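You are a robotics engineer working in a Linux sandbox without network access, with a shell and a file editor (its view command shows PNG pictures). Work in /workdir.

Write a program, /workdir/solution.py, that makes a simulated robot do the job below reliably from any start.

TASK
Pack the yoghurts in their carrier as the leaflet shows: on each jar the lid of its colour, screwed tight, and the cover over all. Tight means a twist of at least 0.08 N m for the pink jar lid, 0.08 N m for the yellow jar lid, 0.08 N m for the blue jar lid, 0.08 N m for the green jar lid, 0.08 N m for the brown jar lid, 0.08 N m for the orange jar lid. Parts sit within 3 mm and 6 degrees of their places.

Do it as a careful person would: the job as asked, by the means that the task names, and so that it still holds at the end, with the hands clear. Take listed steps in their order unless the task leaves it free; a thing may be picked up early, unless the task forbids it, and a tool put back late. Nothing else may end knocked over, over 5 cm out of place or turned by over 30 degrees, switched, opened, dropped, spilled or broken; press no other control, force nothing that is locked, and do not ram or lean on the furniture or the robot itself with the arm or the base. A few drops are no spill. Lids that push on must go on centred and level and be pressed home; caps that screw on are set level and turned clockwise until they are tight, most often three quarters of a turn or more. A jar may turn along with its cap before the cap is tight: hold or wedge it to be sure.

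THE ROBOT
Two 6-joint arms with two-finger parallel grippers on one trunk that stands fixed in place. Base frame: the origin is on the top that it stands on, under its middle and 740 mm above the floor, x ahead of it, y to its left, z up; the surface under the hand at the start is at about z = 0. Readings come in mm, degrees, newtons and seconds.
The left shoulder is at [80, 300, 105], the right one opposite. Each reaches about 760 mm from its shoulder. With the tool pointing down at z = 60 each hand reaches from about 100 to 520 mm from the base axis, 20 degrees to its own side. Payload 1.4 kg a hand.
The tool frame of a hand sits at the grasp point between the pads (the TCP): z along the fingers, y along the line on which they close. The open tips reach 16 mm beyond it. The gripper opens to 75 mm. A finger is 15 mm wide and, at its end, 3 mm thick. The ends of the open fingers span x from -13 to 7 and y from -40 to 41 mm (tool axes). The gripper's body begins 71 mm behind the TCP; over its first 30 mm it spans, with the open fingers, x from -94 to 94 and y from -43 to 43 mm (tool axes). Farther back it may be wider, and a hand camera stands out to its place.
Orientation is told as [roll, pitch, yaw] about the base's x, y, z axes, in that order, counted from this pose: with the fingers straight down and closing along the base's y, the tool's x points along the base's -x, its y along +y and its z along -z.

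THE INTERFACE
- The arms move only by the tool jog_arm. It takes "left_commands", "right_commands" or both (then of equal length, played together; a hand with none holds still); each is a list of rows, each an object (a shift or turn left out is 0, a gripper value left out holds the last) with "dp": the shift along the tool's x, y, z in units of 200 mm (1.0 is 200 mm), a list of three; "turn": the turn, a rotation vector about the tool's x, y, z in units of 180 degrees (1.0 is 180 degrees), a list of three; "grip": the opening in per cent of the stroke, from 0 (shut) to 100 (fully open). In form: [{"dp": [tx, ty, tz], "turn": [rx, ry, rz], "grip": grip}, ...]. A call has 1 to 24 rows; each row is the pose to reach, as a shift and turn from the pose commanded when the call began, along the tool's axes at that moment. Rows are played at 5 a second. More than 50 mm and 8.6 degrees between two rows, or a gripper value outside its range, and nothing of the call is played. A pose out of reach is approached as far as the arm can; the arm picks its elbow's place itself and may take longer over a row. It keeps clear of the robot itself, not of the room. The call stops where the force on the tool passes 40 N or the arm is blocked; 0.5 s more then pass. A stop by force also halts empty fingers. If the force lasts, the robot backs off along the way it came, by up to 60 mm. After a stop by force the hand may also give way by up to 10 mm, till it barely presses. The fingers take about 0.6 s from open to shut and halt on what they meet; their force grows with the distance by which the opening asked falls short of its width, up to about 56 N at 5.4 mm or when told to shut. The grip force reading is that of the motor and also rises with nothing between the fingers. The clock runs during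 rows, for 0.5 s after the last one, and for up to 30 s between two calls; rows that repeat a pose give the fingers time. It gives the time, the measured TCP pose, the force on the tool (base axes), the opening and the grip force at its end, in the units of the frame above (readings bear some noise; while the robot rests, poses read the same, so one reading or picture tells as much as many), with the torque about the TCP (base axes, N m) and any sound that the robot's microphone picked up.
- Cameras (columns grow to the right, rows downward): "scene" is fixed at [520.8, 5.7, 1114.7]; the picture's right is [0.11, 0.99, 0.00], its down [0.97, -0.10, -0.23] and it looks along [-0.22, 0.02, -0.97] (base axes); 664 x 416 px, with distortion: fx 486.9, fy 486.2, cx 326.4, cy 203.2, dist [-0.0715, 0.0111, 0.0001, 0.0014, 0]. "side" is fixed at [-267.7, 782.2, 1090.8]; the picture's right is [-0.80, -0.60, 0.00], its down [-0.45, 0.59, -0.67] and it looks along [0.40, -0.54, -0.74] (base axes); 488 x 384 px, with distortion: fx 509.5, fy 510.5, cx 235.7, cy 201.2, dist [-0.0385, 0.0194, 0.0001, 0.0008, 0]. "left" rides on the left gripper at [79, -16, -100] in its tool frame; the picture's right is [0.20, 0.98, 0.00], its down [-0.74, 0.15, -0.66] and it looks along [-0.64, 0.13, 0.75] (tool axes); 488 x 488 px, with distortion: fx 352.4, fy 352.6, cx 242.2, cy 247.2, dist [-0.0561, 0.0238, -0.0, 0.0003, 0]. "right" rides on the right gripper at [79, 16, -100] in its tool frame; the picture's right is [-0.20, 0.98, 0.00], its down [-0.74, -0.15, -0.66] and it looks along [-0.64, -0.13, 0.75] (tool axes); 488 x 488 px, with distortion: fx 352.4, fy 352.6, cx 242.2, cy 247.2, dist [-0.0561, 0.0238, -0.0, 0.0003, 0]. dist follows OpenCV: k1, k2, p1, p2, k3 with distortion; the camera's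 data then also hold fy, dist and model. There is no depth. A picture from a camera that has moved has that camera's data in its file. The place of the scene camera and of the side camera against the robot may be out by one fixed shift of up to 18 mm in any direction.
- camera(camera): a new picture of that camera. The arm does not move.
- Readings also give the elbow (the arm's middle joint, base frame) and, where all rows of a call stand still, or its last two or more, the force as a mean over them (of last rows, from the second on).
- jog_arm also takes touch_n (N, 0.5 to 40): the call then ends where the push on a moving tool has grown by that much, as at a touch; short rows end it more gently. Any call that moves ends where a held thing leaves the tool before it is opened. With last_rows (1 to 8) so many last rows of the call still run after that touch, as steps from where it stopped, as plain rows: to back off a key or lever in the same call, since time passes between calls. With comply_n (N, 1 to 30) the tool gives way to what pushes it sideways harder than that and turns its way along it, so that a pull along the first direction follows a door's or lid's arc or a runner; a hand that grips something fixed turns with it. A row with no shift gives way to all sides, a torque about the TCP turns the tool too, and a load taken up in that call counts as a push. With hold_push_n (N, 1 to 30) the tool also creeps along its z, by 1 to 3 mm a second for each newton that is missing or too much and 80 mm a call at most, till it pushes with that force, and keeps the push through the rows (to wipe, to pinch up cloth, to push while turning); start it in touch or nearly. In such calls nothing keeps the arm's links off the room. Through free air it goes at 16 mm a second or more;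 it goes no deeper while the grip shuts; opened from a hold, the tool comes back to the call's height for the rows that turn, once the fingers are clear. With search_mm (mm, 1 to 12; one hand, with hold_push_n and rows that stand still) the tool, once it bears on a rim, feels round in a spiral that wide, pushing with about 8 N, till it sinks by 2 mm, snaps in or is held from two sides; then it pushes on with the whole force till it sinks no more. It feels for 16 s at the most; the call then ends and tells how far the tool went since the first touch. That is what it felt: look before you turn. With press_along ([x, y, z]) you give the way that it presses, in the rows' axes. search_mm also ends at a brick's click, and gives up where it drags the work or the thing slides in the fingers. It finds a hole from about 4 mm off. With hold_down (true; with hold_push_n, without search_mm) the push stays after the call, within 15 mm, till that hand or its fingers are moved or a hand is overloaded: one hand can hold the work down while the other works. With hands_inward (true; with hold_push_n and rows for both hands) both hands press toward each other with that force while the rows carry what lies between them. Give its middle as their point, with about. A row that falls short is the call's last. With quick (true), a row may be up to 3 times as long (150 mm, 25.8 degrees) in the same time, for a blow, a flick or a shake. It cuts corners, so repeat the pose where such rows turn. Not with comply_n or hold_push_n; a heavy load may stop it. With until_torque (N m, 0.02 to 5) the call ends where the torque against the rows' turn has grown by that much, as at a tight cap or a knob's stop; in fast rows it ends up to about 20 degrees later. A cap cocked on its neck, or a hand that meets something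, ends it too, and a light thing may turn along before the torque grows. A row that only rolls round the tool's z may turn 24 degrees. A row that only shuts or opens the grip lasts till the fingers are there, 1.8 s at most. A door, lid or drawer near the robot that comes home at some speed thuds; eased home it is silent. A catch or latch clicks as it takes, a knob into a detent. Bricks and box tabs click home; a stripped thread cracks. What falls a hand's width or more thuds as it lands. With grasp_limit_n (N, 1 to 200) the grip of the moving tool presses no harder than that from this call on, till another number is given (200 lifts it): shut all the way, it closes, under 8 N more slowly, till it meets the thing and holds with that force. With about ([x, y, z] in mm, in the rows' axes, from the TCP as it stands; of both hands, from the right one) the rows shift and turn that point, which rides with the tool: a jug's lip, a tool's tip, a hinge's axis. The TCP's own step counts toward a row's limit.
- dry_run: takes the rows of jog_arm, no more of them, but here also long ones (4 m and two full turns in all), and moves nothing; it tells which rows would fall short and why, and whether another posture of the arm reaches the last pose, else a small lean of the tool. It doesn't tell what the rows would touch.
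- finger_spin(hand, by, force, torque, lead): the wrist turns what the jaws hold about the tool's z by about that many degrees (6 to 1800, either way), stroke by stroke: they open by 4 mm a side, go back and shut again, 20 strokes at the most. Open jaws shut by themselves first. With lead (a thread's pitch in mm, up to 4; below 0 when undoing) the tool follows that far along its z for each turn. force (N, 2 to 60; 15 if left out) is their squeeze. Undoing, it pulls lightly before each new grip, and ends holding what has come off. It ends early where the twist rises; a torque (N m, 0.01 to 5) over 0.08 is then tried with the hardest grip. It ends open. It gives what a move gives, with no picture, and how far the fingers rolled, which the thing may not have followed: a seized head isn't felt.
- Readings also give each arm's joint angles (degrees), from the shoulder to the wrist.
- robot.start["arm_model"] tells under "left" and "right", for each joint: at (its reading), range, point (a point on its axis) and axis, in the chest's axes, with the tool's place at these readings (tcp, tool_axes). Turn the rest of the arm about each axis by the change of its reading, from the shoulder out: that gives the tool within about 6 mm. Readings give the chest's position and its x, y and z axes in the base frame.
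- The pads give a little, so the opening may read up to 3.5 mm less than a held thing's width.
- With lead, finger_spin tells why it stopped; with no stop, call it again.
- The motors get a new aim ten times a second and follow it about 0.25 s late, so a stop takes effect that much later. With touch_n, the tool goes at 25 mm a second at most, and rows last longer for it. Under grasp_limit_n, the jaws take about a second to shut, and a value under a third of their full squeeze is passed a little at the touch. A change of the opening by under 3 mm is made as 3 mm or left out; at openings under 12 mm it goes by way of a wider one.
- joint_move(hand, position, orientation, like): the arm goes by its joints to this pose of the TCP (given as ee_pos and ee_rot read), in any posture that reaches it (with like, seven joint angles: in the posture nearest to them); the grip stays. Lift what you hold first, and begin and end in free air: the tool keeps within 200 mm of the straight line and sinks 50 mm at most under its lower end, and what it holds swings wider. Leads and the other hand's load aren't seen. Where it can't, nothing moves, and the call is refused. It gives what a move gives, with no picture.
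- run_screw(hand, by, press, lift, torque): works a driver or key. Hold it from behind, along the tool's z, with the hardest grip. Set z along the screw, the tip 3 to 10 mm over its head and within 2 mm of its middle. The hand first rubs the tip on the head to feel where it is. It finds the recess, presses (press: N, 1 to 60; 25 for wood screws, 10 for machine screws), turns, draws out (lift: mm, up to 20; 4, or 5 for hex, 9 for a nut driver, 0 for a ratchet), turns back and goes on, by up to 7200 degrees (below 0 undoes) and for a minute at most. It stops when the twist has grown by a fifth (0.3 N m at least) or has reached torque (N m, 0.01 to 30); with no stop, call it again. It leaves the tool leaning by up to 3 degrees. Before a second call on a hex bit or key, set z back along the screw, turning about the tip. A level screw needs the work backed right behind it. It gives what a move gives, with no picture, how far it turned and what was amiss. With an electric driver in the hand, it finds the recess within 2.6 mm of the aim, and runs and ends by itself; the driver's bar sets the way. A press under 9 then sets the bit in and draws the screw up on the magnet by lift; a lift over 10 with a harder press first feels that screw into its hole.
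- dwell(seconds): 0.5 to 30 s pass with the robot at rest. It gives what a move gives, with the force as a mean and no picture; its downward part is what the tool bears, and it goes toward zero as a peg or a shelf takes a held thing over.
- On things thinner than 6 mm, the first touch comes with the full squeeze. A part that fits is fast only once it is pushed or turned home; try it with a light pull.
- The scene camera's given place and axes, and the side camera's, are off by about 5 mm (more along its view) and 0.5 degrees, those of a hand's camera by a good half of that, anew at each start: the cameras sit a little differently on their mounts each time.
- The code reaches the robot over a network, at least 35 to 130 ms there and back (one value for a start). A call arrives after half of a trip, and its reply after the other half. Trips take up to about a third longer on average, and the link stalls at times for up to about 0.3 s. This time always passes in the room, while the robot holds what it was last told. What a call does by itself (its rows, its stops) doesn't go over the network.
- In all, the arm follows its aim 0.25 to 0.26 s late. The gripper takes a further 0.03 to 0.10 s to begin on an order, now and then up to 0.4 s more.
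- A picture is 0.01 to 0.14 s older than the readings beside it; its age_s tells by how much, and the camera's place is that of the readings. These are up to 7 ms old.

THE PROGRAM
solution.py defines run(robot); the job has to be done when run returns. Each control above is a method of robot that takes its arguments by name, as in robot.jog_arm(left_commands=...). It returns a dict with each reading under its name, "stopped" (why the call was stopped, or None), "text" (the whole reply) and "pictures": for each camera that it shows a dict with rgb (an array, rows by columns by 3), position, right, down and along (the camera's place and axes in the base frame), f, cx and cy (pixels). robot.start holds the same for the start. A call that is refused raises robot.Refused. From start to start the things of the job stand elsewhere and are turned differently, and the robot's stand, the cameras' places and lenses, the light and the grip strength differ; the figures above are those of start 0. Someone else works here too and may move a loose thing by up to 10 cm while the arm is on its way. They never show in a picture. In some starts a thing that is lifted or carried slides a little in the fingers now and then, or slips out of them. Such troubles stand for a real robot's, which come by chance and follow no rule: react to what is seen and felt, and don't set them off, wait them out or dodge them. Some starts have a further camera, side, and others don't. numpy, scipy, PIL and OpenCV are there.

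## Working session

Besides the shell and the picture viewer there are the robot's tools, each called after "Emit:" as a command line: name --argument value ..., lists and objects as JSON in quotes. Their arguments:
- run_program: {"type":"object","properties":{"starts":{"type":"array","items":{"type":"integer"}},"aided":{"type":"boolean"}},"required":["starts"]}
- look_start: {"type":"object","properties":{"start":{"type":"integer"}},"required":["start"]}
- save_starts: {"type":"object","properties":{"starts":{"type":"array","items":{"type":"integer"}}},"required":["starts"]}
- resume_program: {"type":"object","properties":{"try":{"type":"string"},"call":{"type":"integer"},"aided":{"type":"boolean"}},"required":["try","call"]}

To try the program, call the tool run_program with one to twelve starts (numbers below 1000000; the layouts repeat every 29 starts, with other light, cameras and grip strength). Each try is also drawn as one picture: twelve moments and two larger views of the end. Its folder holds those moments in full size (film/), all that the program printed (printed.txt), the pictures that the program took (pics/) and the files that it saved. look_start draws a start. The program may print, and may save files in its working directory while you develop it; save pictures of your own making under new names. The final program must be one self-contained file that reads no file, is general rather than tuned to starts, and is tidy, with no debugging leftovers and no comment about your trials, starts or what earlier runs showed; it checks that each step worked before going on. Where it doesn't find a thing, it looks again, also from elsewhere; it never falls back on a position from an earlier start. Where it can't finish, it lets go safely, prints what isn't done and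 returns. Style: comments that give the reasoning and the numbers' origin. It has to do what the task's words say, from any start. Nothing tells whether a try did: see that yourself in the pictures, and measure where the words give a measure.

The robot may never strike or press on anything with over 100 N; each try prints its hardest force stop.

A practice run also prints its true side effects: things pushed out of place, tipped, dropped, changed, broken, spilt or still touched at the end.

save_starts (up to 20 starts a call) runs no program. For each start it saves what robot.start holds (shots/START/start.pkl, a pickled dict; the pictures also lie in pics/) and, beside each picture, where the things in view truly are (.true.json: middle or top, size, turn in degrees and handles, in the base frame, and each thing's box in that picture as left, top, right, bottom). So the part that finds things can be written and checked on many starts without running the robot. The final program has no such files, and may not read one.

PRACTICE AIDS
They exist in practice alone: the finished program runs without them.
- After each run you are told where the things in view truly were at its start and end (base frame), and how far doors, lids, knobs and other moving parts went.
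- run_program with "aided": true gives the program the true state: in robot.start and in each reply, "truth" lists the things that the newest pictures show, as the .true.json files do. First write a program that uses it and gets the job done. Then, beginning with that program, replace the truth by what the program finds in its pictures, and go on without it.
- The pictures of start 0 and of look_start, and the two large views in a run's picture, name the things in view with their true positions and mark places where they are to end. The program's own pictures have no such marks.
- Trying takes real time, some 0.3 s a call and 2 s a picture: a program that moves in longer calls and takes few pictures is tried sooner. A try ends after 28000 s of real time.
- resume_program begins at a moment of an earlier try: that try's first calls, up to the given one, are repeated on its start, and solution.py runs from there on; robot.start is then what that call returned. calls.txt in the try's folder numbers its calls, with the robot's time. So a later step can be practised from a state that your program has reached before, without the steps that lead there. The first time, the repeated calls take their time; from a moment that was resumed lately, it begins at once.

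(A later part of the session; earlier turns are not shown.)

```bash
cd /workdir; mkdir -p v; cat > lib0.py <<'E'
import json,pickle,numpy as np,cv2,glob,os
def truth(s):
    d={}
    for f in sorted(glob.glob(f'shots/{s}/pics/*.true.json')):
        for t in json.load(open(f))['things']: d[t['name']]=t
    return d
def start(s): return pickle.load(open(f'shots/{s}/start.pkl','rb'))
def save(name,rgb): cv2.imwrite(name,cv2.cvtColor(rgb,cv2.COLOR_RGB2BGR))
E
python3 -c "
from lib0 import *
for s in range(40):
    t=truth(s); st=start(s)
    print('==',s,list(st['pictures']),st['pictures']['scene']['position'],st['pictures']['scene']['rgb'].shape, st['left_ee_pos'], st['right_ee_pos'])
    if s<12 or s==29:
      for n,v in t.items(): print('  ',n,v['centre'],v['size'],v['yaw'],v['tilt'],v['foot_top_z'],{k:x for k,x in v.items() if k not in('name','centre','size','yaw','tilt','foot_top_z','box')} or '')
"
python3 -c "
from lib0 import *
ims=[start(s)['pictures']['scene']['rgb'] for s in range(6)]
ims=[cv2.resize(i,(830,520),interpolation=cv2.INTER_CUBIC) for i in ims]
save('v/a.png',np.vstack([np.hstack(ims[i:i+2]) for i in (0,2,4)]))
"
```

```text
== 0 ['scene', 'right', 'left', 'side'] [ 520.8    5.7 1114.7] (416, 664, 3) [397.0, 296.3, 116.7] [397.0, -296.5, 122.3]
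   yoghurt carrier [362.0, 26.0, 30.0] [236.0, 164.0, 36.0] -90.0 0 [12.0, 48.0] 
   pink yoghurt jar [169.0, 322.0, 43.0] [50.0, 50.0, 75.0] 52.0 14 [-2.0, 87.0] 
   yellow yoghurt jar [478.0, -174.0, 50.0] [50.0, 50.0, 75.0] 127.0 0 [12.0, 87.0] 
   blue yoghurt jar [310.0, 271.0, 50.0] [50.0, 50.0, 75.0] 176.0 0 [12.0, 87.0] 
   green yoghurt jar [499.0, -368.0, 50.0] [50.0, 50.0, 75.0] -64.0 0 [12.0, 87.0] 
   brown yoghurt jar [215.0, 80.0, 50.0] [50.0, 50.0, 75.0] -50.0 0 [12.0, 87.0] 
   orange yoghurt jar [323.0, -361.0, 50.0] [50.0, 50.0, 75.0] -173.0 0 [12.0, 87.0] 
   carrier cover [442.0, 298.0, 56.0] [232.0, 160.0, 88.0] -90.0 0 [12.0, 100.0] 
   pink jar lid [525.0, -68.0, 20.0] [48.0, 48.0, 16.0] 156.0 0 [12.0, 28.0] 
   yellow jar lid [209.0, -351.0, 20.0] [48.0, 48.0, 16.0] -108.0 0 [12.0, 28.0] 
   blue jar lid [203.0, -219.0, 20.0] [48.0, 48.0, 16.0] -150.0 0 [12.0, 28.0] 
   green jar lid [553.0, -279.0, 16.0] [48.0, 48.0, 16.0] 76.0 22 [-2.0, 35.0] 
   brown jar lid [392.0, -137.0, 20.0] [48.0, 48.0, 16.0] -3.0 0 [12.0, 28.0] 
   orange jar lid [226.0, -66.0, 20.0] [48.0, 48.0, 16.0] 117.0 0 [12.0, 28.0] 
   yoghurt leaflet [682.0, 246.0, 133.0] [420.0, 193.0, 265.0] -90.0 0 [0.0, 265.0] 
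   jar board [372.0, 26.0, 6.0] [800.0, 340.0, 12.0] -90.0 0 [0.0, 12.0] 
== 1 ['scene', 'right', 'left', 'side'] [  52.    50.8 1145.6] (416, 664, 3) [397.4, 296.8, 117.0] [396.8, -296.6, 122.3]
   yoghurt carrier [362.0, 26.0, 30.0] [236.0, 164.0, 36.0] -90.0 0 [12.0, 48.0] 
   pink yoghurt jar [234.0, 358.0, 50.0] [50.0, 50.0, 75.0] 22.0 0 [12.0, 87.0] 
   yellow yoghurt jar [454.0, -226.0, 50.0] [50.0, 50.0, 75.0] -179.0 0 [12.0, 87.0] 
   blue yoghurt jar [254.0, 263.0, 50.0] [50.0, 50.0, 75.0] 124.0 0 [12.0, 87.0] 
   green yoghurt jar [348.0, -172.0, 50.0] [50.0, 50.0, 75.0] 8.0 0 [12.0, 87.0] 
   brown yoghurt jar [158.0, 214.0, 38.0] [50.0, 50.0, 75.0] 173.0 0 [0.0, 75.0] 
   orange yoghurt jar [377.0, -411.0, 41.0] [50.0, 50.0, 75.0] 151.0 54 [-2.0, 83.0] 
   carrier cover [442.0, 298.0, 56.0] [232.0, 160.0, 88.0] -90.0 0 [12.0, 100.0] 
   pink jar lid [555.0, 75.0, 16.0] [48.0, 48.0, 16.0] 68.0 20 [-3.0, 34.0] 
   yellow jar lid [211.0, -310.0, 20.0] [48.0, 48.0, 16.0] 30.0 0 [12.0, 28.0] 
   blue jar lid [220.0, -54.0, 20.0] [48.0, 48.0, 16.0] 109.0 0 [12.0, 28.0] 
   green jar lid [556.0, -159.0, 16.0] [48.0, 48.0, 16.0] -72.0 20 [-2.0, 33.0] 
   brown jar lid [549.0, -271.0, 18.0] [48.0, 48.0, 16.0] 56.0 25 [-4.0, 39.0] 
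   orange jar lid [187.0, -137.0, 15.0] [48.0, 48.0, 16.0] -154.0 19 [-3.0, 33.0] 
   jar board [372.0, 26.0, 6.0] [800.0, 340.0, 12.0] -90.0 0 [0.0, 12.0] 
   yoghurt leaflet [715.0, 245.0, 133.0] [420.0, 193.0, 265.0] -90.0 0 [0.0, 265.0] 
== 2 ['scene', 'right', 'left', 'side'] [ -11.7 -212.7 1089.2] (416, 664, 3) [398.4, 296.0, 120.8] [396.8, -296.5, 123.0]
   yoghurt carrier [318.0, 24.0, 30.0] [236.0, 164.0, 36.0] -92.0 0 [12.0, 48.0] 
   pink yoghurt jar [231.0, 352.0, 50.0] [50.0, 50.0, 75.0] 170.0 0 [12.0, 87.0] 
   yellow yoghurt jar [448.0, -330.0, 50.0] [50.0, 50.0, 75.0] -164.0 0 [12.0, 87.0] 
   blue yoghurt jar [157.0, 47.0, 38.0] [50.0, 50.0, 75.0] -108.0 0 [0.0, 75.0] 
   green yoghurt jar [587.0, -258.0, 45.0] [50.0, 50.0, 75.0] 120.0 53 [-6.0, 96.0] 
   brown yoghurt jar [158.0, 292.0, 38.0] [50.0, 50.0, 75.0] 69.0 0 [0.0, 75.0] 
   orange yoghurt jar [491.0, -141.0, 50.0] [50.0, 50.0, 75.0] 77.0 0 [12.0, 87.0] 
   carrier cover [398.0, 322.0, 56.0] [232.0, 160.0, 88.0] 93.0 0 [12.0, 100.0] 
   pink jar lid [559.0, 26.0, 15.0] [48.0, 48.0, 16.0] -71.0 18 [-2.0, 32.0] 
   yellow jar lid [215.0, -168.0, 20.0] [48.0, 48.0, 16.0] -78.0 0 [12.0, 28.0] 
   blue jar lid [223.0, -389.0, 15.0] [48.0, 48.0, 16.0] -132.0 19 [-3.0, 34.0] 
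   green jar lid [509.0, -58.0, 20.0] [48.0, 48.0, 16.0] -110.0 0 [12.0, 28.0] 
   brown jar lid [402.0, -170.0, 20.0] [48.0, 48.0, 16.0] -54.0 0 [12.0, 28.0] 
   orange jar lid [171.0, -274.0, 8.0] [48.0, 48.0, 16.0] -37.0 0 [0.0, 16.0] 
   jar board [372.0, 26.0, 6.0] [800.0, 340.0, 12.0] -90.0 0 [0.0, 12.0] 
   yoghurt leaflet [707.0, 253.0, 133.0] [420.0, 193.0, 265.0] -90.0 0 [0.0, 265.0] 
== 3 ['scene', 'right', 'left', 'side'] [ -79.9   86.7 1088.4] (416, 664, 3) [396.7, 296.9, 127.7] [398.9, -296.6, 127.7]
   yoghurt carrier [368.0, 30.0, 30.0] [236.0, 164.0, 36.0] -92.0 0 [12.0, 48.0] 
   pink yoghurt jar [238.0, 417.0, 50.0] [50.0, 50.0, 75.0] -167.0 0 [12.0, 87.0] 
   yellow yoghurt jar [536.0, -195.0, 50.0] [50.0, 50.0, 75.0] 180.0 0 [12.0, 87.0] 
   blue yoghurt jar [291.0, 287.0, 50.0] [50.0, 50.0, 75.0] -162.0 0 [12.0, 87.0] 
   green yoghurt jar [441.0, -350.0, 50.0] [50.0, 50.0, 75.0] -174.0 0 [12.0, 87.0] 
   brown yoghurt jar [225.0, 130.0, 50.0] [50.0, 50.0, 75.0] -38.0 0 [12.0, 87.0] 
   orange yoghurt jar [368.0, -268.0, 50.0] [50.0, 50.0, 75.0] -84.0 0 [12.0, 87.0] 
   carrier cover [460.0, 298.0, 56.0] [232.0, 160.0, 88.0] -92.0 0 [12.0, 100.0] 
   pink jar lid [423.0, -190.0, 20.0] [48.0, 48.0, 16.0] 36.0 0 [12.0, 28.0] 
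   yellow jar lid [171.0, -233.0, 8.0] [48.0, 48.0, 16.0] -97.0 0 [0.0, 16.0] 
   blue jar lid [287.0, -198.0, 20.0] [48.0, 48.0, 16.0] 35.0 0 [12.0, 28.0] 
   green jar lid [552.0, -51.0, 17.0] [48.0, 48.0, 16.0] -44.0 25 [-4.0, 39.0] 
   brown jar lid [337.0, -387.0, 15.0] [48.0, 48.0, 16.0] 134.0 18 [-3.0, 33.0] 
   orange jar lid [216.0, -351.0, 20.0] [48.0, 48.0, 16.0] 99.0 0 [12.0, 28.0] 
   jar board [378.0, 29.0, 6.0] [800.0, 340.0, 12.0] -92.0 0 [0.0, 12.0] 
   yoghurt leaflet [701.0, 244.0, 133.0] [420.0, 193.0, 265.0] -90.0 0 [0.0, 265.0] 
== 4 ['scene', 'right', 'left', 'side'] [-152.3  154.2 1389.5] (416, 664, 3) [395.0, 296.4, 120.3] [396.3, -296.7, 122.6]
   yoghurt carrier [352.0, 42.0, 30.0] [236.0, 164.0, 36.0] -90.0 0 [12.0, 48.0] 
   pink yoghurt jar [232.0, 391.0, 50.0] [50.0, 50.0, 75.0] -50.0 0 [12.0, 87.0] 
   yellow yoghurt jar [585.0, -163.0, 39.0] [50.0, 50.0, 75.0] 163.0 60 [-1.0, 79.0] 
   blue yoghurt jar [223.0, 172.0, 50.0] [50.0, 50.0, 75.0] 87.0 0 [12.0, 87.0] 
   green yoghurt jar [386.0, -139.0, 50.0] [50.0, 50.0, 75.0] -29.0 0 [12.0, 87.0] 
   brown yoghurt jar [195.0, 280.0, 50.0] [50.0, 50.0, 75.0] -163.0 0 [12.0, 87.0] 
   orange yoghurt jar [573.0, 152.0, 25.0] [50.0, 50.0, 75.0] 54.0 90 [0.0, 50.0] 
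   carrier cover [461.0, 290.0, 56.0] [232.0, 160.0, 88.0] 176.0 0 [12.0, 100.0] 
   pink jar lid [490.0, -9.0, 20.0] [48.0, 48.0, 16.0] 176.0 0 [12.0, 28.0] 
   yellow jar lid [283.0, -368.0, 16.0] [48.0, 48.0, 16.0] -6.0 22 [-1.0, 34.0] 
   blue jar lid [183.0, -323.0, 18.0] [48.0, 48.0, 16.0] 53.0 26 [-4.0, 40.0] 
   green jar lid [529.0, -262.0, 20.0] [48.0, 48.0, 16.0] -20.0 0 [12.0, 28.0] 
   brown jar lid [355.0, -328.0, 20.0] [48.0, 48.0, 16.0] -11.0 0 [12.0, 28.0] 
   orange jar lid [200.0, -92.0, 20.0] [48.0, 48.0, 16.0] -22.0 0 [12.0, 28.0] 
   jar board [362.0, 42.0, 6.0] [800.0, 340.0, 12.0] -90.0 0 [0.0, 12.0] 
   yoghurt leaflet [702.0, 244.0, 133.0] [420.0, 193.0, 265.0] -90.0 0 [0.0, 265.0] 
== 5 ['scene', 'right', 'left', 'side'] [  39.6  262.7 1072.8] (416, 664, 3) [397.0, 296.6, 117.4] [396.1, -296.6, 122.6]
   yoghurt carrier [335.0, 59.0, 30.0] [236.0, 164.0, 36.0] -178.0 0 [12.0, 48.0] 
   pink yoghurt jar [304.0, 339.0, 50.0] [50.0, 50.0, 75.0] -80.0 0 [12.0, 87.0] 
   yellow yoghurt jar [505.0, -40.0, 50.0] [50.0, 50.0, 75.0] -65.0 0 [12.0, 87.0] 
   blue yoghurt jar [254.0, 457.0, 43.0] [50.0, 50.0, 75.0] 159.0 20 [-1.0, 87.0] 
   green yoghurt jar [468.0, -284.0, 50.0] [50.0, 50.0, 75.0] 167.0 0 [12.0, 87.0] 
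   brown yoghurt jar [221.0, 234.0, 50.0] [50.0, 50.0, 75.0] 30.0 0 [12.0, 87.0] 
   orange yoghurt jar [563.0, -293.0, 44.0] [50.0, 50.0, 75.0] -139.0 19 [-3.0, 91.0] 
   carrier cover [442.0, 298.0, 56.0] [232.0, 160.0, 88.0] -90.0 0 [12.0, 100.0] 
   pink jar lid [388.0, -88.0, 20.0] [48.0, 48.0, 16.0] -46.0 0 [12.0, 28.0] 
   yellow jar lid [288.0, -110.0, 20.0] [48.0, 48.0, 16.0] -99.0 0 [12.0, 28.0] 
   blue jar lid [224.0, -236.0, 20.0] [48.0, 48.0, 16.0] 91.0 0 [12.0, 28.0] 
   green jar lid [350.0, -392.0, 15.0] [48.0, 48.0, 16.0] 7.0 17 [-1.0, 31.0] 
   brown jar lid [372.0, -324.0, 20.0] [48.0, 48.0, 16.0] -90.0 0 [12.0, 28.0] 
   orange jar lid [188.0, -156.0, 16.0] [48.0, 48.0, 16.0] 100.0 20 [-2.0, 33.0] 
   jar board [372.0, 26.0, 6.0] [800.0, 340.0, 12.0] -90.0 0 [0.0, 12.0] 
   yoghurt leaflet [707.0, 252.0, 133.0] [420.0, 193.0, 265.0] -90.0 0 [0.0, 265.0] 
== 6 ['scene', 'right', 'left', 'side'] [ 131.3  251.9 1093.7] (416, 664, 3) [396.9, 296.5, 119.3] [397.2, -297.0, 121.8]
   yoghurt carrier [347.0, 37.0, 30.0] [236.0, 164.0, 36.0] -86.0 0 [12.0, 48.0] 
   pink yoghurt jar [185.0, 348.0, 50.0] [50.0, 50.0, 75.0] -56.0 0 [12.0, 87.0] 
   yellow yoghurt jar [529.0, -195.0, 50.0] [50.0, 50.0, 75.0] -133.0 0 [12.0, 87.0] 
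   blue yoghurt jar [201.0, 83.0, 50.0] [50.0, 50.0, 75.0] -98.0 0 [12.0, 87.0] 
   green yoghurt jar [445.0, -321.0, 50.0] [50.0, 50.0, 75.0] 98.0 0 [12.0, 87.0] 
   brown yoghurt jar [191.0, 161.0, 50.0] [50.0, 50.0, 75.0] -106.0 0 [12.0, 87.0] 
   orange yoghurt jar [482.0, -63.0, 50.0] [50.0, 50.0, 75.0] -112.0 0 [12.0, 87.0] 
   carrier cover [396.0, 335.0, 56.0] [232.0, 160.0, 88.0] -80.0 0 [12.0, 100.0] 
   pink jar lid [555.0, -281.0, 18.0] [48.0, 48.0, 16.0] -15.0 28 [-3.0, 39.0] 
   yellow jar lid [204.0, -64.0, 20.0] [48.0, 48.0, 16.0] -18.0 0 [12.0, 28.0] 
   blue jar lid [227.0, -368.0, 17.0] [48.0, 48.0, 16.0] 138.0 23 [-2.0, 36.0] 
   green jar lid [350.0, -141.0, 20.0] [48.0, 48.0, 16.0] 177.0 0 [12.0, 28.0] 
   brown jar lid [348.0, -351.0, 20.0] [48.0, 48.0, 16.0] -110.0 0 [12.0, 28.0] 
   orange jar lid [179.0, -148.0, 14.0] [48.0, 48.0, 16.0] -176.0 16 [0.0, 29.0] 
   yoghurt leaflet [676.0, 252.0, 133.0] [420.0, 193.0, 265.0] -90.0 0 [0.0, 265.0] 
   jar board [357.0, 38.0, 6.0] [800.0, 340.0, 12.0] -86.0 0 [0.0, 12.0] 
== 7 ['scene', 'right', 'left', 'side'] [ -91.2  241.3 1439.6] (416, 664, 3) [395.6, 296.9, 109.7] [400.6, -296.0, 131.7]
   yoghurt carrier [326.0, 50.0, 30.0] [236.0, 164.0, 36.0] -94.0 0 [12.0, 48.0] 
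   pink yoghurt jar [207.0, 384.0, 50.0] [50.0, 50.0, 75.0] 71.0 0 [12.0, 87.0] 
   yellow yoghurt jar [571.0, -110.0, 25.0] [50.0, 50.0, 75.0] 93.0 90 [0.0, 50.0] 
   blue yoghurt jar [148.0, 64.0, 38.0] [50.0, 50.0, 75.0] 101.0 0 [0.0, 75.0] 
   green yoghurt jar [406.0, -298.0, 50.0] [50.0, 50.0, 75.0] -49.0 0 [12.0, 87.0] 
   brown yoghurt jar [184.0, 148.0, 50.0] [50.0, 50.0, 75.0] -167.0 0 [12.0, 87.0] 
   orange yoghurt jar [453.0, -190.0, 50.0] [50.0, 50.0, 75.0] 71.0 0 [12.0, 87.0] 
   carrier cover [413.0, 361.0, 56.0] [232.0, 160.0, 88.0] 150.0 0 [12.0, 100.0] 
   pink jar lid [505.0, -16.0, 20.0] [48.0, 48.0, 16.0] 151.0 0 [12.0, 28.0] 
   yellow jar lid [204.0, -325.0, 20.0] [48.0, 48.0, 16.0] -72.0 0 [12.0, 28.0] 
   blue jar lid [150.0, -51.0, 8.0] [48.0, 48.0, 16.0] 11.0 0 [0.0, 16.0] 
   green jar lid [532.0, -269.0, 15.0] [48.0, 48.0, 16.0] 175.0 17 [-1.0, 30.0] 
   brown jar lid [326.0, -262.0, 20.0] [48.0, 48.0, 16.0] -90.0 0 [12.0, 28.0] 
   orange jar lid [257.0, -214.0, 20.0] [48.0, 48.0, 16.0] -30.0 0 [12.0, 28.0] 
   jar board [347.0, 48.0, 6.0] [800.0, 340.0, 12.0] -91.0 0 [0.0, 12.0] 
   yoghurt leaflet [689.0, 248.0, 133.0] [420.0, 193.0, 265.0] -91.0 0 [0.0, 265.0] 
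== 8 ['scene', 'right', 'left', 'side'] [ -20.8 -273.7 1445.3] (416, 664, 3) [397.3, 296.2, 117.6] [394.9, -296.5, 122.9]
   yoghurt carrier [362.0, 26.0, 30.0] [236.0, 164.0, 36.0] -90.0 0 [12.0, 48.0] 
   pink yoghurt jar [224.0, 270.0, 50.0] [50.0, 50.0, 75.0] 14.0 0 [12.0, 87.0] 
   yellow yoghurt jar [589.0, -294.0, 41.0] [50.0, 50.0, 75.0] -174.0 52 [-2.0, 84.0] 
   blue yoghurt jar [238.0, 122.0, 50.0] [50.0, 50.0, 75.0] 87.0 0 [12.0, 87.0] 
   green yoghurt jar [466.0, -212.0, 50.0] [50.0, 50.0, 75.0] 105.0 0 [12.0, 87.0] 
   brown yoghurt jar [175.0, 193.0, 38.0] [50.0, 50.0, 75.0] 86.0 0 [0.0, 75.0] 
   orange yoghurt jar [523.0, 6.0, 50.0] [50.0, 50.0, 75.0] -144.0 0 [12.0, 87.0] 
   carrier cover [392.0, 292.0, 56.0] [232.0, 160.0, 88.0] 89.0 0 [12.0, 100.0] 
   pink jar lid [363.0, -144.0, 20.0] [48.0, 48.0, 16.0] 115.0 0 [12.0, 28.0] 
   yellow jar lid [192.0, -346.0, 16.0] [48.0, 48.0, 16.0] 17.0 23 [-2.0, 35.0] 
   blue jar lid [196.0, 54.0, 18.0] [48.0, 48.0, 16.0] 83.0 26 [-1.0, 37.0] 
   green jar lid [555.0, -70.0, 16.0] [48.0, 48.0, 16.0] 99.0 20 [-1.0, 33.0] 
   brown jar lid [510.0, -392.0, 15.0] [48.0, 48.0, 16.0] -163.0 17 [-2.0, 31.0] 
   orange jar lid [195.0, -114.0, 17.0] [48.0, 48.0, 16.0] -47.0 26 [-5.0, 40.0] 
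   jar board [372.0, 26.0, 6.0] [800.0, 340.0, 12.0] -90.0 0 [0.0, 12.0] 
   yoghurt leaflet [710.0, 250.0, 133.0] [420.0, 193.0, 265.0] -88.0 0 [0.0, 265.0] 
== 9 ['scene', 'right', 'left', 'side'] [  38.5  279.3 1087.7] (416, 664, 3) [396.2, 296.5, 117.0] [396.8, -296.7, 122.2]
   yoghurt carrier [488.0, 96.0, 30.0] [236.0, 164.0, 36.0] -95.0 0 [12.0, 48.0] 
   pink yoghurt jar [172.0, 403.0, 25.0] [50.0, 50.0, 75.0] -76.0 90 [0.0, 50.0] 
   yellow yoghurt jar [520.0, -73.0, 50.0] [50.0, 50.0, 75.0] 52.0 0 [12.0, 87.0] 
   blue yoghurt jar [261.0, 162.0, 50.0] [50.0, 50.0, 75.0] -70.0 0 [12.0, 87.0] 
   green yoghurt jar [438.0, -62.0, 50.0] [50.0, 50.0, 75.0] 169.0 0 [12.0, 87.0] 
   brown yoghurt jar [307.0, 430.0, 50.0] [50.0, 50.0, 75.0] -127.0 0 [12.0, 87.0] 
   orange yoghurt jar [535.0, -163.0, 50.0] [50.0, 50.0, 75.0] 47.0 0 [12.0, 87.0] 
   carrier cover [446.0, 365.0, 56.0] [232.0, 160.0, 88.0] 94.0 0 [12.0, 100.0] 
   pink jar lid [448.0, -227.0, 20.0] [48.0, 48.0, 16.0] 138.0 0 [12.0, 28.0] 
   yellow jar lid [203.0, -171.0, 17.0] [48.0, 48.0, 16.0] -6.0 24 [0.0, 35.0] 
   blue jar lid [259.0, 28.0, 20.0] [48.0, 48.0, 16.0] -56.0 0 [12.0, 28.0] 
   green jar lid [553.0, -248.0, 18.0] [48.0, 48.0, 16.0] 112.0 26 [-4.0, 39.0] 
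   brown jar lid [328.0, -368.0, 15.0] [48.0, 48.0, 16.0] -134.0 19 [-3.0, 34.0] 
   orange jar lid [313.0, -286.0, 20.0] [48.0, 48.0, 16.0] -9.0 0 [12.0, 28.0] 
   jar board [392.0, 45.0, 6.0] [800.0, 340.0, 12.0] -93.0 0 [0.0, 12.0] 
   yoghurt leaflet [701.0, 244.0, 133.0] [420.0, 193.0, 265.0] -90.0 0 [0.0, 265.0] 
== 10 ['scene', 'right', 'left', 'side'] [ 149.5  156.  1127.5] (416, 664, 3) [397.1, 296.6, 117.2] [396.6, -297.5, 122.1]
   yoghurt carrier [362.0, 57.0, 30.0] [236.0, 164.0, 36.0] -90.0 0 [12.0, 48.0] 
   pink yoghurt jar [167.0, 311.0, 38.0] [50.0, 50.0, 75.0] 74.0 0 [0.0, 75.0] 
   yellow yoghurt jar [444.0, -230.0, 50.0] [50.0, 50.0, 75.0] -58.0 0 [12.0, 87.0] 
   blue yoghurt jar [139.0, 436.0, 25.0] [50.0, 50.0, 75.0] -180.0 90 [0.0, 50.0] 
   green yoghurt jar [586.0, -159.0, 39.0] [50.0, 50.0, 75.0] 165.0 59 [-2.0, 80.0] 
   brown yoghurt jar [291.0, 252.0, 50.0] [50.0, 50.0, 75.0] -67.0 0 [12.0, 87.0] 
   orange yoghurt jar [442.0, -148.0, 50.0] [50.0, 50.0, 75.0] -6.0 0 [12.0, 87.0] 
   carrier cover [421.0, 375.0, 56.0] [232.0, 160.0, 88.0] -89.0 0 [12.0, 100.0] 
   pink jar lid [511.0, 7.0, 20.0] [48.0, 48.0, 16.0] 177.0 0 [12.0, 28.0] 
   yellow jar lid [253.0, -272.0, 20.0] [48.0, 48.0, 16.0] 163.0 0 [12.0, 28.0] 
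   blue jar lid [184.0, -268.0, 15.0] [48.0, 48.0, 16.0] -94.0 17 [-1.0, 30.0] 
   green jar lid [333.0, -243.0, 20.0] [48.0, 48.0, 16.0] 167.0 0 [12.0, 28.0] 
   brown jar lid [554.0, -341.0, 15.0] [48.0, 48.0, 16.0] -106.0 17 [-1.0, 30.0] 
   orange jar lid [191.0, -179.0, 16.0] [48.0, 48.0, 16.0] -147.0 21 [-3.0, 36.0] 
   jar board [372.0, 57.0, 6.0] [800.0, 340.0, 12.0] -90.0 0 [0.0, 12.0] 
   yoghurt leaflet [701.0, 244.0, 133.0] [420.0, 193.0, 265.0] -90.0 0 [0.0, 265.0] 
== 11 ['scene', 'right', 'left', 'side'] [  42.2 -149.1 1135.9] (416, 664, 3) [397.4, 296.7, 116.9] [398.3, -296.7, 121.9]
   yoghurt carrier [362.0, 26.0, 30.0] [236.0, 164.0, 36.0] -90.0 0 [12.0, 48.0] 
   pink yoghurt jar [160.0, 118.0, 38.0] [50.0, 50.0, 75.0] 178.0 0 [0.0, 75.0] 
   yellow yoghurt jar [451.0, -141.0, 50.0] [50.0, 50.0, 75.0] 65.0 0 [12.0, 87.0] 
   blue yoghurt jar [247.0, 236.0, 50.0] [50.0, 50.0, 75.0] -22.0 0 [12.0, 87.0] 
   green yoghurt jar [484.0, -411.0, 41.0] [50.0, 50.0, 75.0] -63.0 51 [-2.0, 84.0] 
   brown yoghurt jar [144.0, 421.0, 25.0] [50.0, 50.0, 75.0] -8.0 90 [0.0, 50.0] 
   orange yoghurt jar [372.0, -264.0, 50.0] [50.0, 50.0, 75.0] 60.0 0 [12.0, 87.0] 
   carrier cover [447.0, 269.0, 56.0] [232.0, 160.0, 88.0] 10.0 0 [12.0, 100.0] 
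   pink jar lid [554.0, -21.0, 16.0] [48.0, 48.0, 16.0] -8.0 21 [-1.0, 33.0] 
   yellow jar lid [157.0, -81.0, 8.0] [48.0, 48.0, 16.0] 20.0 0 [0.0, 16.0] 
   blue jar lid [292.0, -145.0, 20.0] [48.0, 48.0, 16.0] 23.0 0 [12.0, 28.0] 
   green jar lid [380.0, -372.0, 20.0] [48.0, 48.0, 16.0] -13.0 0 [12.0, 28.0] 
   brown jar lid [550.0, -133.0, 17.0] [48.0, 48.0, 16.0] 172.0 24 [-1.0, 35.0] 
   orange jar lid [221.0, 42.0, 20.0] [48.0, 48.0, 16.0] 128.0 0 [12.0, 28.0] 
   jar board [372.0, 26.0, 6.0] [800.0, 340.0, 12.0] -90.0 0 [0.0, 12.0] 
   yoghurt leaflet [701.0, 244.0, 133.0] [420.0, 193.0, 265.0] -90.0 0 [0.0, 265.0] 
== 12 ['scene', 'right', 'left', 'side'] [ 102.2  107.5 1146.9] (416, 664, 3) [396.4, 296.4, 110.3] [398.1, -296.3, 121.8]
== 13 ['scene', 'right', 'left', 'side'] [ 131.2  381.1 1086.1] (416, 664, 3) [398.5, 296.7, 110.3] [399.3, -296.4, 122.9]
== 14 ['scene', 'right', 'left', 'side'] [ -73.3  181.7 1111.2] (416, 664, 3) [398.3, 296.4, 115.6] [399.3, -296.6, 121.8]
== 15 ['scene', 'right', 'left', 'side'] [  89.   133.5 1135.6] (416, 664, 3) [396.6, 296.8, 129.4] [397.0, -297.2, 125.0]
== 16 ['scene', 'right', 'left', 'side'] [ 128.8  191.1 1096.4] (416, 664, 3) [397.7, 296.8, 128.2] [396.4, -296.4, 128.0]
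== 17 ['scene', 'right', 'left', 'side'] [ 122.3 -104.3 1146.7] (416, 664, 3) [396.8, 296.9, 117.1] [396.6, -296.6, 122.0]
== 18 ['scene', 'right', 'left', 'side'] [  45.   -37.3 1123.9] (416, 664, 3) [397.1, 296.8, 117.5] [397.0, -296.7, 122.0]
== 19 ['scene', 'right', 'left', 'side'] [  47.1  150.7 1125.3] (416, 664, 3) [396.3, 296.8, 128.6] [398.3, -296.7, 112.9]
== 20 ['scene', 'right', 'left', 'side'] [ 105.3  311.2 1104.5] (416, 664, 3) [396.2, 296.8, 121.6] [397.7, -296.5, 121.7]
== 21 ['scene', 'right', 'left', 'side'] [  -5.4  219.5 1434.8] (416, 664, 3) [397.4, 297.1, 123.2] [399.1, -296.6, 127.3]
== 22 ['scene', 'right', 'left', 'side'] [-103.6 -366.7 1421.6] (416, 664, 3) [396.8, 296.7, 125.8] [399.2, -296.5, 127.6]
== 23 ['scene', 'right', 'left', 'side'] [ 414.9  -96.6 1138.2] (416, 664, 3) [396.7, 296.7, 116.7] [397.7, -296.6, 121.6]
== 24 ['scene', 'right', 'left', 'side'] [  99.5    5.9 1113.3] (416, 664, 3) [397.5, 296.8, 119.2] [396.4, -296.4, 122.1]
== 25 ['scene', 'right', 'left', 'side'] [ -41.7  186.6 1096.7] (416, 664, 3) [395.9, 296.5, 118.1] [397.8, -296.7, 124.5]
== 26 ['scene', 'right', 'left', 'side'] [  84.    36.3 1133.5] (416, 664, 3) [396.6, 296.9, 116.6] [396.3, -296.4, 122.3]
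== 27 ['scene', 'right', 'left', 'side'] [  91.4  212.6 1131. ] (416, 664, 3) [396.8, 296.8, 110.4] [397.7, -296.7, 122.6]
== 28 ['scene', 'right', 'left', 'side'] [  34.5  335.1 1425.6] (416, 664, 3) [394.5, 296.8, 118.3] [394.4, -296.4, 123.0]
== 29 ['scene', 'right', 'left', 'side'] [ 420.8   46.3 1135.3] (416, 664, 3) [397.0, 296.5, 116.6] [396.9, -296.5, 122.0]
   yoghurt carrier [362.0, 26.0, 30.0] [236.0, 164.0, 36.0] -90.0 0 [12.0, 48.0] 
   pink yoghurt jar [169.0, 322.0, 43.0] [50.0, 50.0, 75.0] 52.0 14 [-2.0, 87.0] 
   yellow yoghurt jar [478.0, -174.0, 50.0] [50.0, 50.0, 75.0] 127.0 0 [12.0, 87.0] 
   blue yoghurt jar [310.0, 271.0, 50.0] [50.0, 50.0, 75.0] 176.0 0 [12.0, 87.0] 
   green yoghurt jar [499.0, -368.0, 50.0] [50.0, 50.0, 75.0] -64.0 0 [12.0, 87.0] 
   brown yoghurt jar [215.0, 80.0, 50.0] [50.0, 50.0, 75.0] -50.0 0 [12.0, 87.0] 
   orange yoghurt jar [323.0, -361.0, 50.0] [50.0, 50.0, 75.0] -173.0 0 [12.0, 87.0] 
   carrier cover [442.0, 298.0, 56.0] [232.0, 160.0, 88.0] -90.0 0 [12.0, 100.0] 
   pink jar lid [525.0, -68.0, 20.0] [48.0, 48.0, 16.0] 156.0 0 [12.0, 28.0] 
   yellow jar lid [209.0, -351.0, 20.0] [48.0, 48.0, 16.0] -108.0 0 [12.0, 28.0] 
   blue jar lid [203.0, -219.0, 20.0] [48.0, 48.0, 16.0] -150.0 0 [12.0, 28.0] 
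   green jar lid [553.0, -279.0, 16.0] [48.0, 48.0, 16.0] 76.0 22 [-2.0, 35.0] 
   brown jar lid [392.0, -137.0, 20.0] [48.0, 48.0, 16.0] -3.0 0 [12.0, 28.0] 
   orange jar lid [226.0, -66.0, 20.0] [48.0, 48.0, 16.0] 117.0 0 [12.0, 28.0] 
   yoghurt leaflet [682.0, 246.0, 133.0] [420.0, 193.0, 265.0] -90.0 0 [0.0, 265.0] 
   jar board [372.0, 26.0, 6.0] [800.0, 340.0, 12.0] -90.0 0 [0.0, 12.0] 
== 30 ['scene', 'right', 'left', 'side'] [-3.0000e-01  2.2920e+02  1.0991e+03] (416, 664, 3) [397.3, 296.6, 117.1] [396.9, -296.7, 122.4]
== 31 ['scene', 'right', 'left', 'side'] [ -54.   302.4 1433.8] (416, 664, 3) [398.4, 296.3, 120.9] [396.7, -296.5, 123.0]
== 32 ['scene', 'right', 'left', 'side'] [ 113.4   74.3 1140.6] (416, 664, 3) [396.8, 297.0, 127.9] [398.8, -296.8, 127.8]
== 33 ['scene', 'right', 'left', 'side'] [ 432.6   52.  1121.9] (416, 664, 3) [395.0, 296.5, 120.7] [396.3, -296.8, 122.5]
== 34 ['scene', 'right', 'left', 'side'] [ 169.1  204.5 1114.1] (416, 664, 3) [397.0, 296.3, 117.3] [396.0, -296.7, 122.7]
== 35 ['scene', 'right', 'left', 'side'] [  38.5  101.3 1099.4] (416, 664, 3) [397.1, 296.2, 119.2] [396.9, -297.1, 122.1]
== 36 ['scene', 'right', 'left', 'side'] [ 148.7  309.3 1110.8] (416, 664, 3) [395.8, 296.4, 110.0] [400.7, -295.9, 131.7]
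== 37 ['scene', 'right', 'left', 'side'] [  59.7  114.2 1124.9] (416, 664, 3) [397.3, 296.2, 117.2] [395.0, -296.3, 122.9]
== 38 ['scene', 'right', 'left', 'side'] [ 149.2  169.7 1132. ] (416, 664, 3) [396.3, 296.5, 116.9] [396.8, -296.3, 122.1]
== 39 ['scene', 'right', 'left', 'side'] [ 156.4  394.8 1071.7] (416, 664, 3) [396.9, 296.9, 117.7] [396.4, -297.5, 122.1]
```

View /workdir/v/a.png

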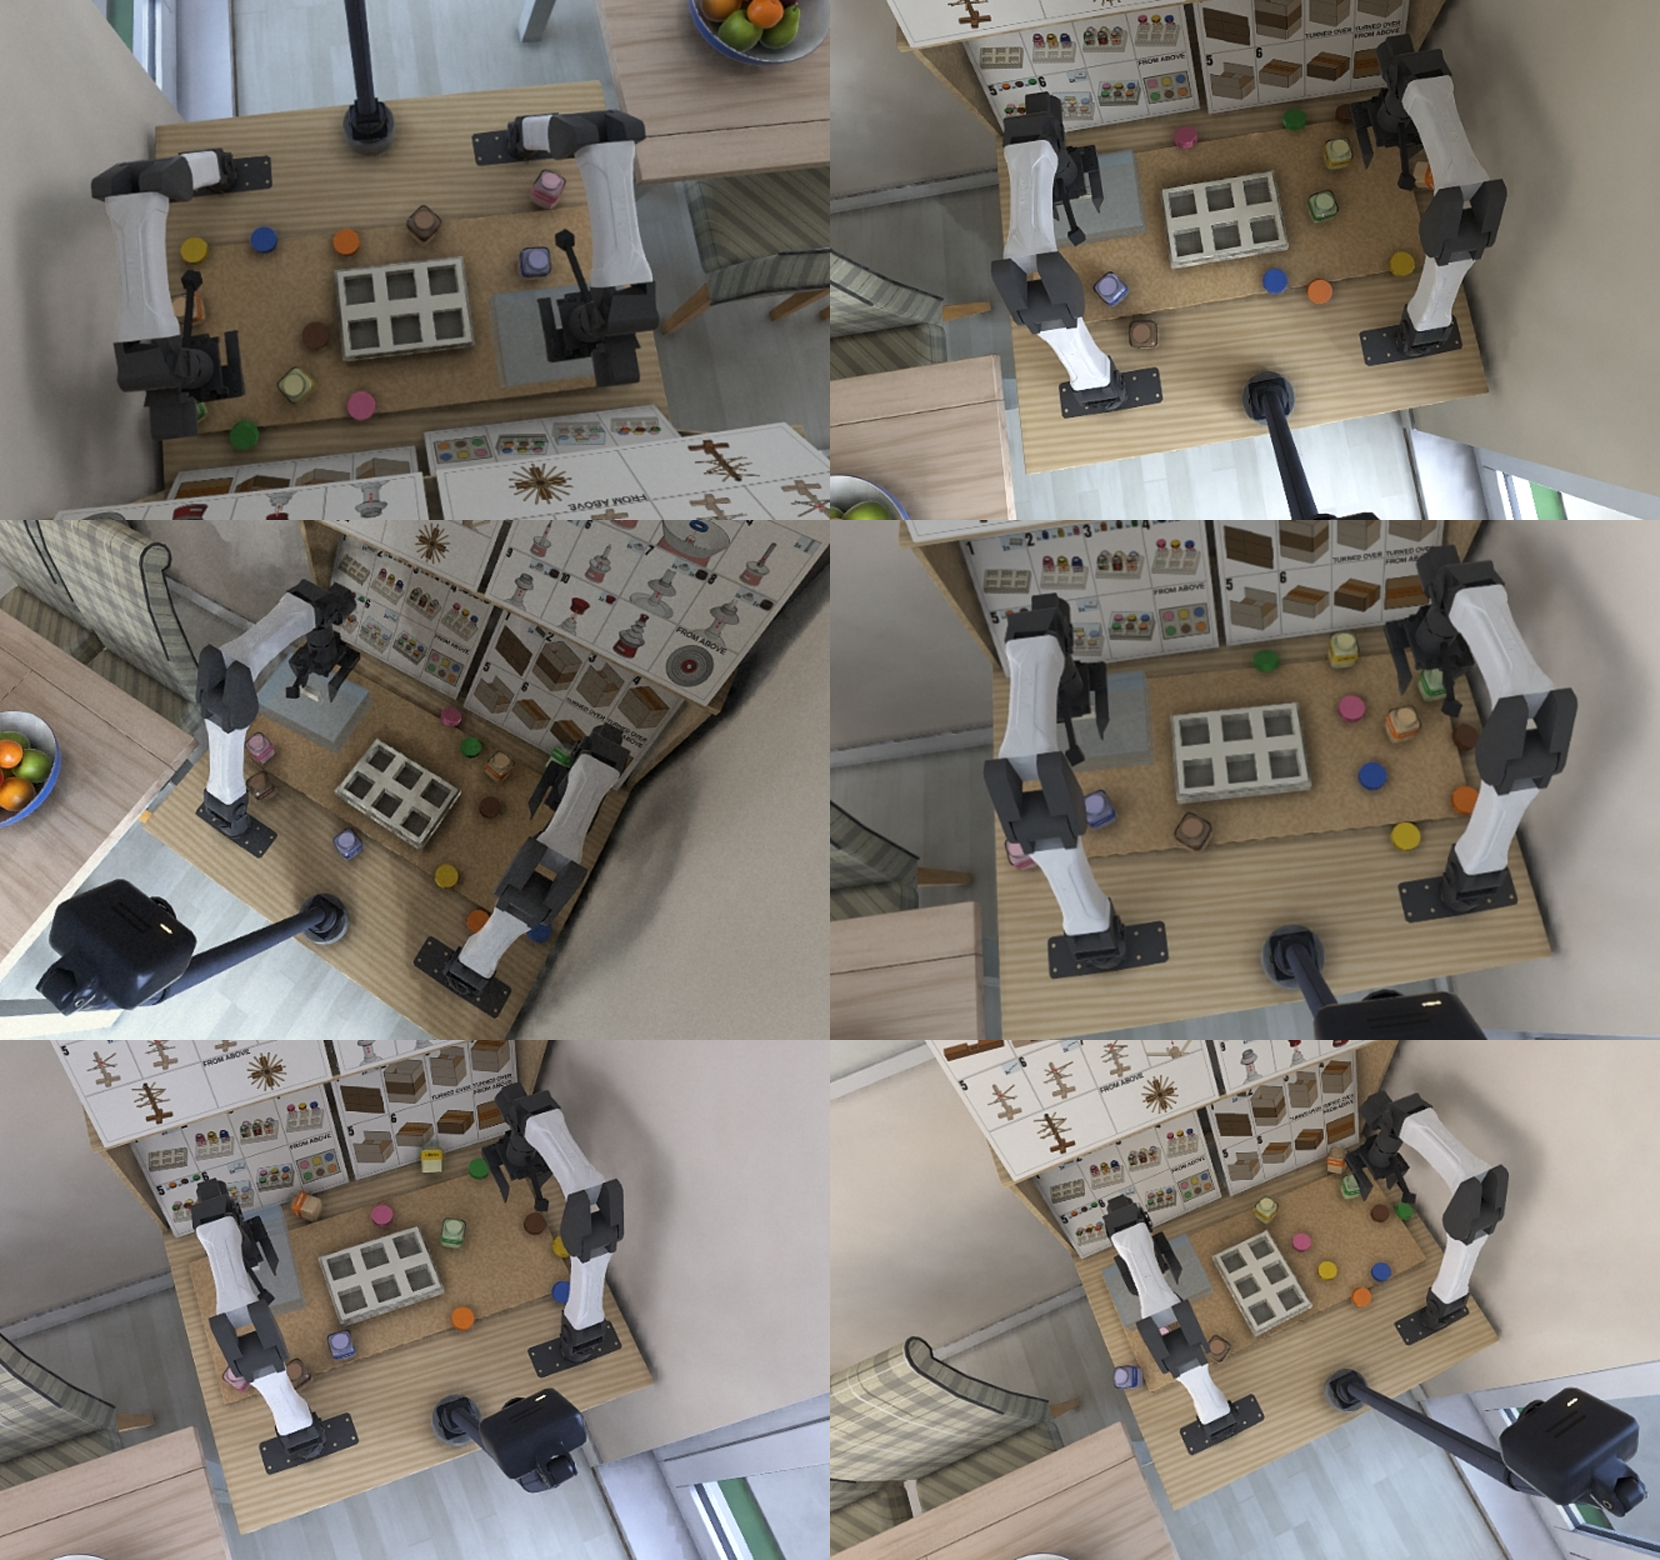

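```bash
cd /workdir; python3 -c "
from lib0 import *
C='pink yellow blue green brown orange'.split()
for s in range(29):
    t=truth(s)
    def f(n):
        if n not in t: return '???'
        v=t[n]; c=v['centre']
        return '%d,%d'%(c[0],c[1])+('' if v['tilt']==0 and c[2] in(50,20,30,56,6,133) else '[z%d t%d]'%(c[2],v['tilt']))
    print(s,'car',f('yoghurt carrier'),t['yoghurt carrier']['yaw'],'cov',f('carrier cover'),t['carrier cover']['yaw'],'brd',f('jar board'),t['jar board']['yaw'],'leaf',f('yoghurt leaflet'),t['yoghurt leaflet']['yaw'])
    print('    J',' '.join(c[:2]+':'+f(c+' yoghurt jar') for c in C))
    print('    L',' '.join(c[:2]+':'+f(c+' jar lid') for c in C))
"
python3 -c "
from lib0 import *
ims=[start(s)['pictures']['side']['rgb'] for s in range(4)]
ims=[cv2.resize(i,None,fx=1.7,fy=1.7,interpolation=cv2.INTER_CUBIC) for i in ims]
save('v/a.png',np.vstack([np.hstack(ims[i:i+2]) for i in (0,2)]))
for s in range(8): print(start(s)['pictures']['side']['position'])
"
```

```text
0 car 362,26 -90.0 cov 442,298 -90.0 brd 372,26 -90.0 leaf 682,246 -90.0
    J pi:169,322[z43 t14] ye:478,-174 bl:310,271 gr:499,-368 br:215,80 or:323,-361
    L pi:525,-68 ye:209,-351 bl:203,-219 gr:553,-279[z16 t22] br:392,-137 or:226,-66
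1 car 362,26 -90.0 cov 442,298 -90.0 brd 372,26 -90.0 leaf 715,245 -90.0
    J pi:234,358 ye:454,-226 bl:254,263 gr:348,-172 br:158,214[z38 t0] or:377,-411[z41 t54]
    L pi:555,75[z16 t20] ye:211,-310 bl:220,-54 gr:556,-159[z16 t20] br:549,-271[z18 t25] or:187,-137[z15 t19]
2 car 318,24 -92.0 cov 398,322 93.0 brd 372,26 -90.0 leaf 707,253 -90.0
    J pi:231,352 ye:448,-330 bl:157,47[z38 t0] gr:587,-258[z45 t53] br:158,292[z38 t0] or:491,-141
    L pi:559,26[z15 t18] ye:215,-168 bl:223,-389[z15 t19] gr:509,-58 br:402,-170 or:171,-274[z8 t0]
3 car 368,30 -92.0 cov 460,298 -92.0 brd 378,29 -92.0 leaf 701,244 -90.0
    J pi:238,417 ye:536,-195 bl:291,287 gr:441,-350 br:225,130 or:368,-268
    L pi:423,-190 ye:171,-233[z8 t0] bl:287,-198 gr:552,-51[z17 t25] br:337,-387[z15 t18] or:216,-351
4 car 352,42 -90.0 cov 461,290 176.0 brd 362,42 -90.0 leaf 702,244 -90.0
    J pi:232,391 ye:585,-163[z39 t60] bl:223,172 gr:386,-139 br:195,280 or:573,152[z25 t90]
    L pi:490,-9 ye:283,-368[z16 t22] bl:183,-323[z18 t26] gr:529,-262 br:355,-328 or:200,-92
5 car 335,59 -178.0 cov 442,298 -90.0 brd 372,26 -90.0 leaf 707,252 -90.0
    J pi:304,339 ye:505,-40 bl:254,457[z43 t20] gr:468,-284 br:221,234 or:563,-293[z44 t19]
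    L pi:388,-88 ye:288,-110 bl:224,-236 gr:350,-392[z15 t17] br:372,-324 or:188,-156[z16 t20]
6 car 347,37 -86.0 cov 396,335 -80.0 brd 357,38 -86.0 leaf 676,252 -90.0
    J pi:185,348 ye:529,-195 bl:201,83 gr:445,-321 br:191,161 or:482,-63
    L pi:555,-281[z18 t28] ye:204,-64 bl:227,-368[z17 t23] gr:350,-141 br:348,-351 or:179,-148[z14 t16]
7 car 326,50 -94.0 cov 413,361 150.0 brd 347,48 -91.0 leaf 689,248 -91.0
    J pi:207,384 ye:571,-110[z25 t90] bl:148,64[z38 t0] gr:406,-298 br:184,148 or:453,-190
    L pi:505,-16 ye:204,-325 bl:150,-51[z8 t0] gr:532,-269[z15 t17] br:326,-262 or:257,-214
8 car 362,26 -90.0 cov 392,292 89.0 brd 372,26 -90.0 leaf 710,250 -88.0
    J pi:224,270 ye:589,-294[z41 t52] bl:238,122 gr:466,-212 br:175,193[z38 t0] or:523,6
    L pi:363,-144 ye:192,-346[z16 t23] bl:196,54[z18 t26] gr:555,-70[z16 t20] br:510,-392[z15 t17] or:195,-114[z17 t26]
9 car 488,96 -95.0 cov 446,365 94.0 brd 392,45 -93.0 leaf 701,244 -90.0
    J pi:172,403[z25 t90] ye:520,-73 bl:261,162 gr:438,-62 br:307,430 or:535,-163
    L pi:448,-227 ye:203,-171[z17 t24] bl:259,28 gr:553,-248[z18 t26] br:328,-368[z15 t19] or:313,-286
10 car 362,57 -90.0 cov 421,375 -89.0 brd 372,57 -90.0 leaf 701,244 -90.0
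    J pi:167,311[z38 t0] ye:444,-230 bl:139,436[z25 t90] gr:586,-159[z39 t59] br:291,252 or:442,-148
    L pi:511,7 ye:253,-272 bl:184,-268[z15 t17] gr:333,-243 br:554,-341[z15 t17] or:191,-179[z16 t21]
11 car 362,26 -90.0 cov 447,269 10.0 brd 372,26 -90.0 leaf 701,244 -90.0
    J pi:160,118[z38 t0] ye:451,-141 bl:247,236 gr:484,-411[z41 t51] br:144,421[z25 t90] or:372,-264
    L pi:554,-21[z16 t21] ye:157,-81[z8 t0] bl:292,-145 gr:380,-372 br:550,-133[z17 t24] or:221,42
12 car 362,26 -90.0 cov 471,323 85.0 brd 372,26 -90.0 leaf 701,244 -90.0
    J pi:302,258 ye:429,-235 bl:171,170[z38 t0] gr:432,-403[z42 t17] br:178,371[z44 t17] or:444,-150
    L pi:534,-243 ye:297,-248 bl:183,85[z15 t17] gr:493,-70 br:360,-365 or:165,-181[z8 t0]
13 car 362,26 -90.0 cov 454,352 -19.0 brd 372,26 -90.0 leaf 709,245 -90.0
    J pi:136,51[z25 t90] ye:525,-228 bl:238,423 gr:484,-357 br:135,165[z25 t90] or:446,-233
    L pi:516,-68 ye:209,-383[z15 t18] bl:247,-183 gr:399,-323 br:387,-157 or:164,-156[z8 t0]
14 car 367,50 -91.0 cov 422,396 11.0 brd 377,50 -91.0 leaf 701,244 -90.0
    J pi:219,398 ye:545,57 bl:178,109[z38 t0] gr:495,-405[z25 t90] br:242,215 or:528,-100
    L pi:361,-332 ye:265,-217 bl:210,-26 gr:440,-295 br:528,-252 or:171,-135[z8 t0]
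15 car 364,28 -90.0 cov 446,300 -90.0 brd 374,28 -90.0 leaf 695,249 -93.0
    J pi:143,365[z25 t90] ye:588,-82[z45 t54] bl:160,139[z38 t0] gr:517,-357 br:170,256[z42 t12] or:585,-213[z39 t60]
    L pi:345,-152 ye:198,-219[z18 t27] bl:188,24[z15 t18] gr:403,-255 br:386,-368 or:284,-358
16 car 362,26 -90.0 cov 442,298 -90.0 brd 372,26 -90.0 leaf 701,244 -90.0
    J pi:205,202 ye:540,-327 bl:203,-2 gr:483,-151 br:143,362[z25 t90] or:586,-254[z41 t53]
    L pi:549,27[z18 t26] ye:247,-341 bl:163,-93[z8 t0] gr:372,-244 br:402,-324 or:247,-137
17 car 468,102[z29 t1] -1.0 cov 437,345 -176.0 brd 372,26 -90.0 leaf 701,244 -90.0
    J pi:169,190[z43 t19] ye:502,-68 bl:204,411 gr:359,-261 br:272,193 or:481,-404[z43 t20]
    L pi:350,-64 ye:192,-156[z17 t23] bl:268,-20 gr:404,-333 br:510,-244 or:192,-11[z16 t23]
18 car 362,26 -90.0 cov 453,347 167.0 brd 372,26 -90.0 leaf 701,244 -90.0
    J pi:235,356 ye:592,-193[z42 t47] bl:176,132[z44 t16] gr:588,-107[z42 t49] br:170,257[z38 t0] or:541,-5
    L pi:436,-136 ye:184,-243[z15 t17] bl:208,-92 gr:447,-249 br:417,-372 or:231,-168
19 car 352,24 -91.0 cov 438,294 -91.0 brd 362,24 -91.0 leaf 692,252 -90.0
    J pi:139,260[z25 t90] ye:583,-315[z38 t64] bl:157,-12[z42 t18] gr:427,-364 br:271,235 or:509,8
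    L pi:328,-338 ye:162,-252[z14 t15] bl:215,-387[z16 t19] gr:478,-103 br:443,-241 or:185,105[z17 t23]
[-267.7  782.2 1090.8]
[-315.3  634.4 1182.8]
[-94.9 626.3 839.1]
[ -93.8  684.6 1261. ]
[-169.5 1254.6 1233.7]
[ 383.6  819.9 1222.9]
[-496.1  935.8 1393.3]
[-416.7 1142.7 1332. ]Traceback (most recent call last):
  File "<string>", line 10, in <module>
    print(s,'car',f('yoghurt carrier'),t['yoghurt carrier']['yaw'],'cov',f('carrier cover'),t['carrier cover']['yaw'],'brd',f('jar board'),t['jar board']['yaw'],'leaf',f('yoghurt leaflet'),t['yoghurt leaflet']['yaw'])
                                                                                                                                                                                             ~^^^^^^^^^^^^^^^^^^^
KeyError: 'yoghurt leaflet'
```

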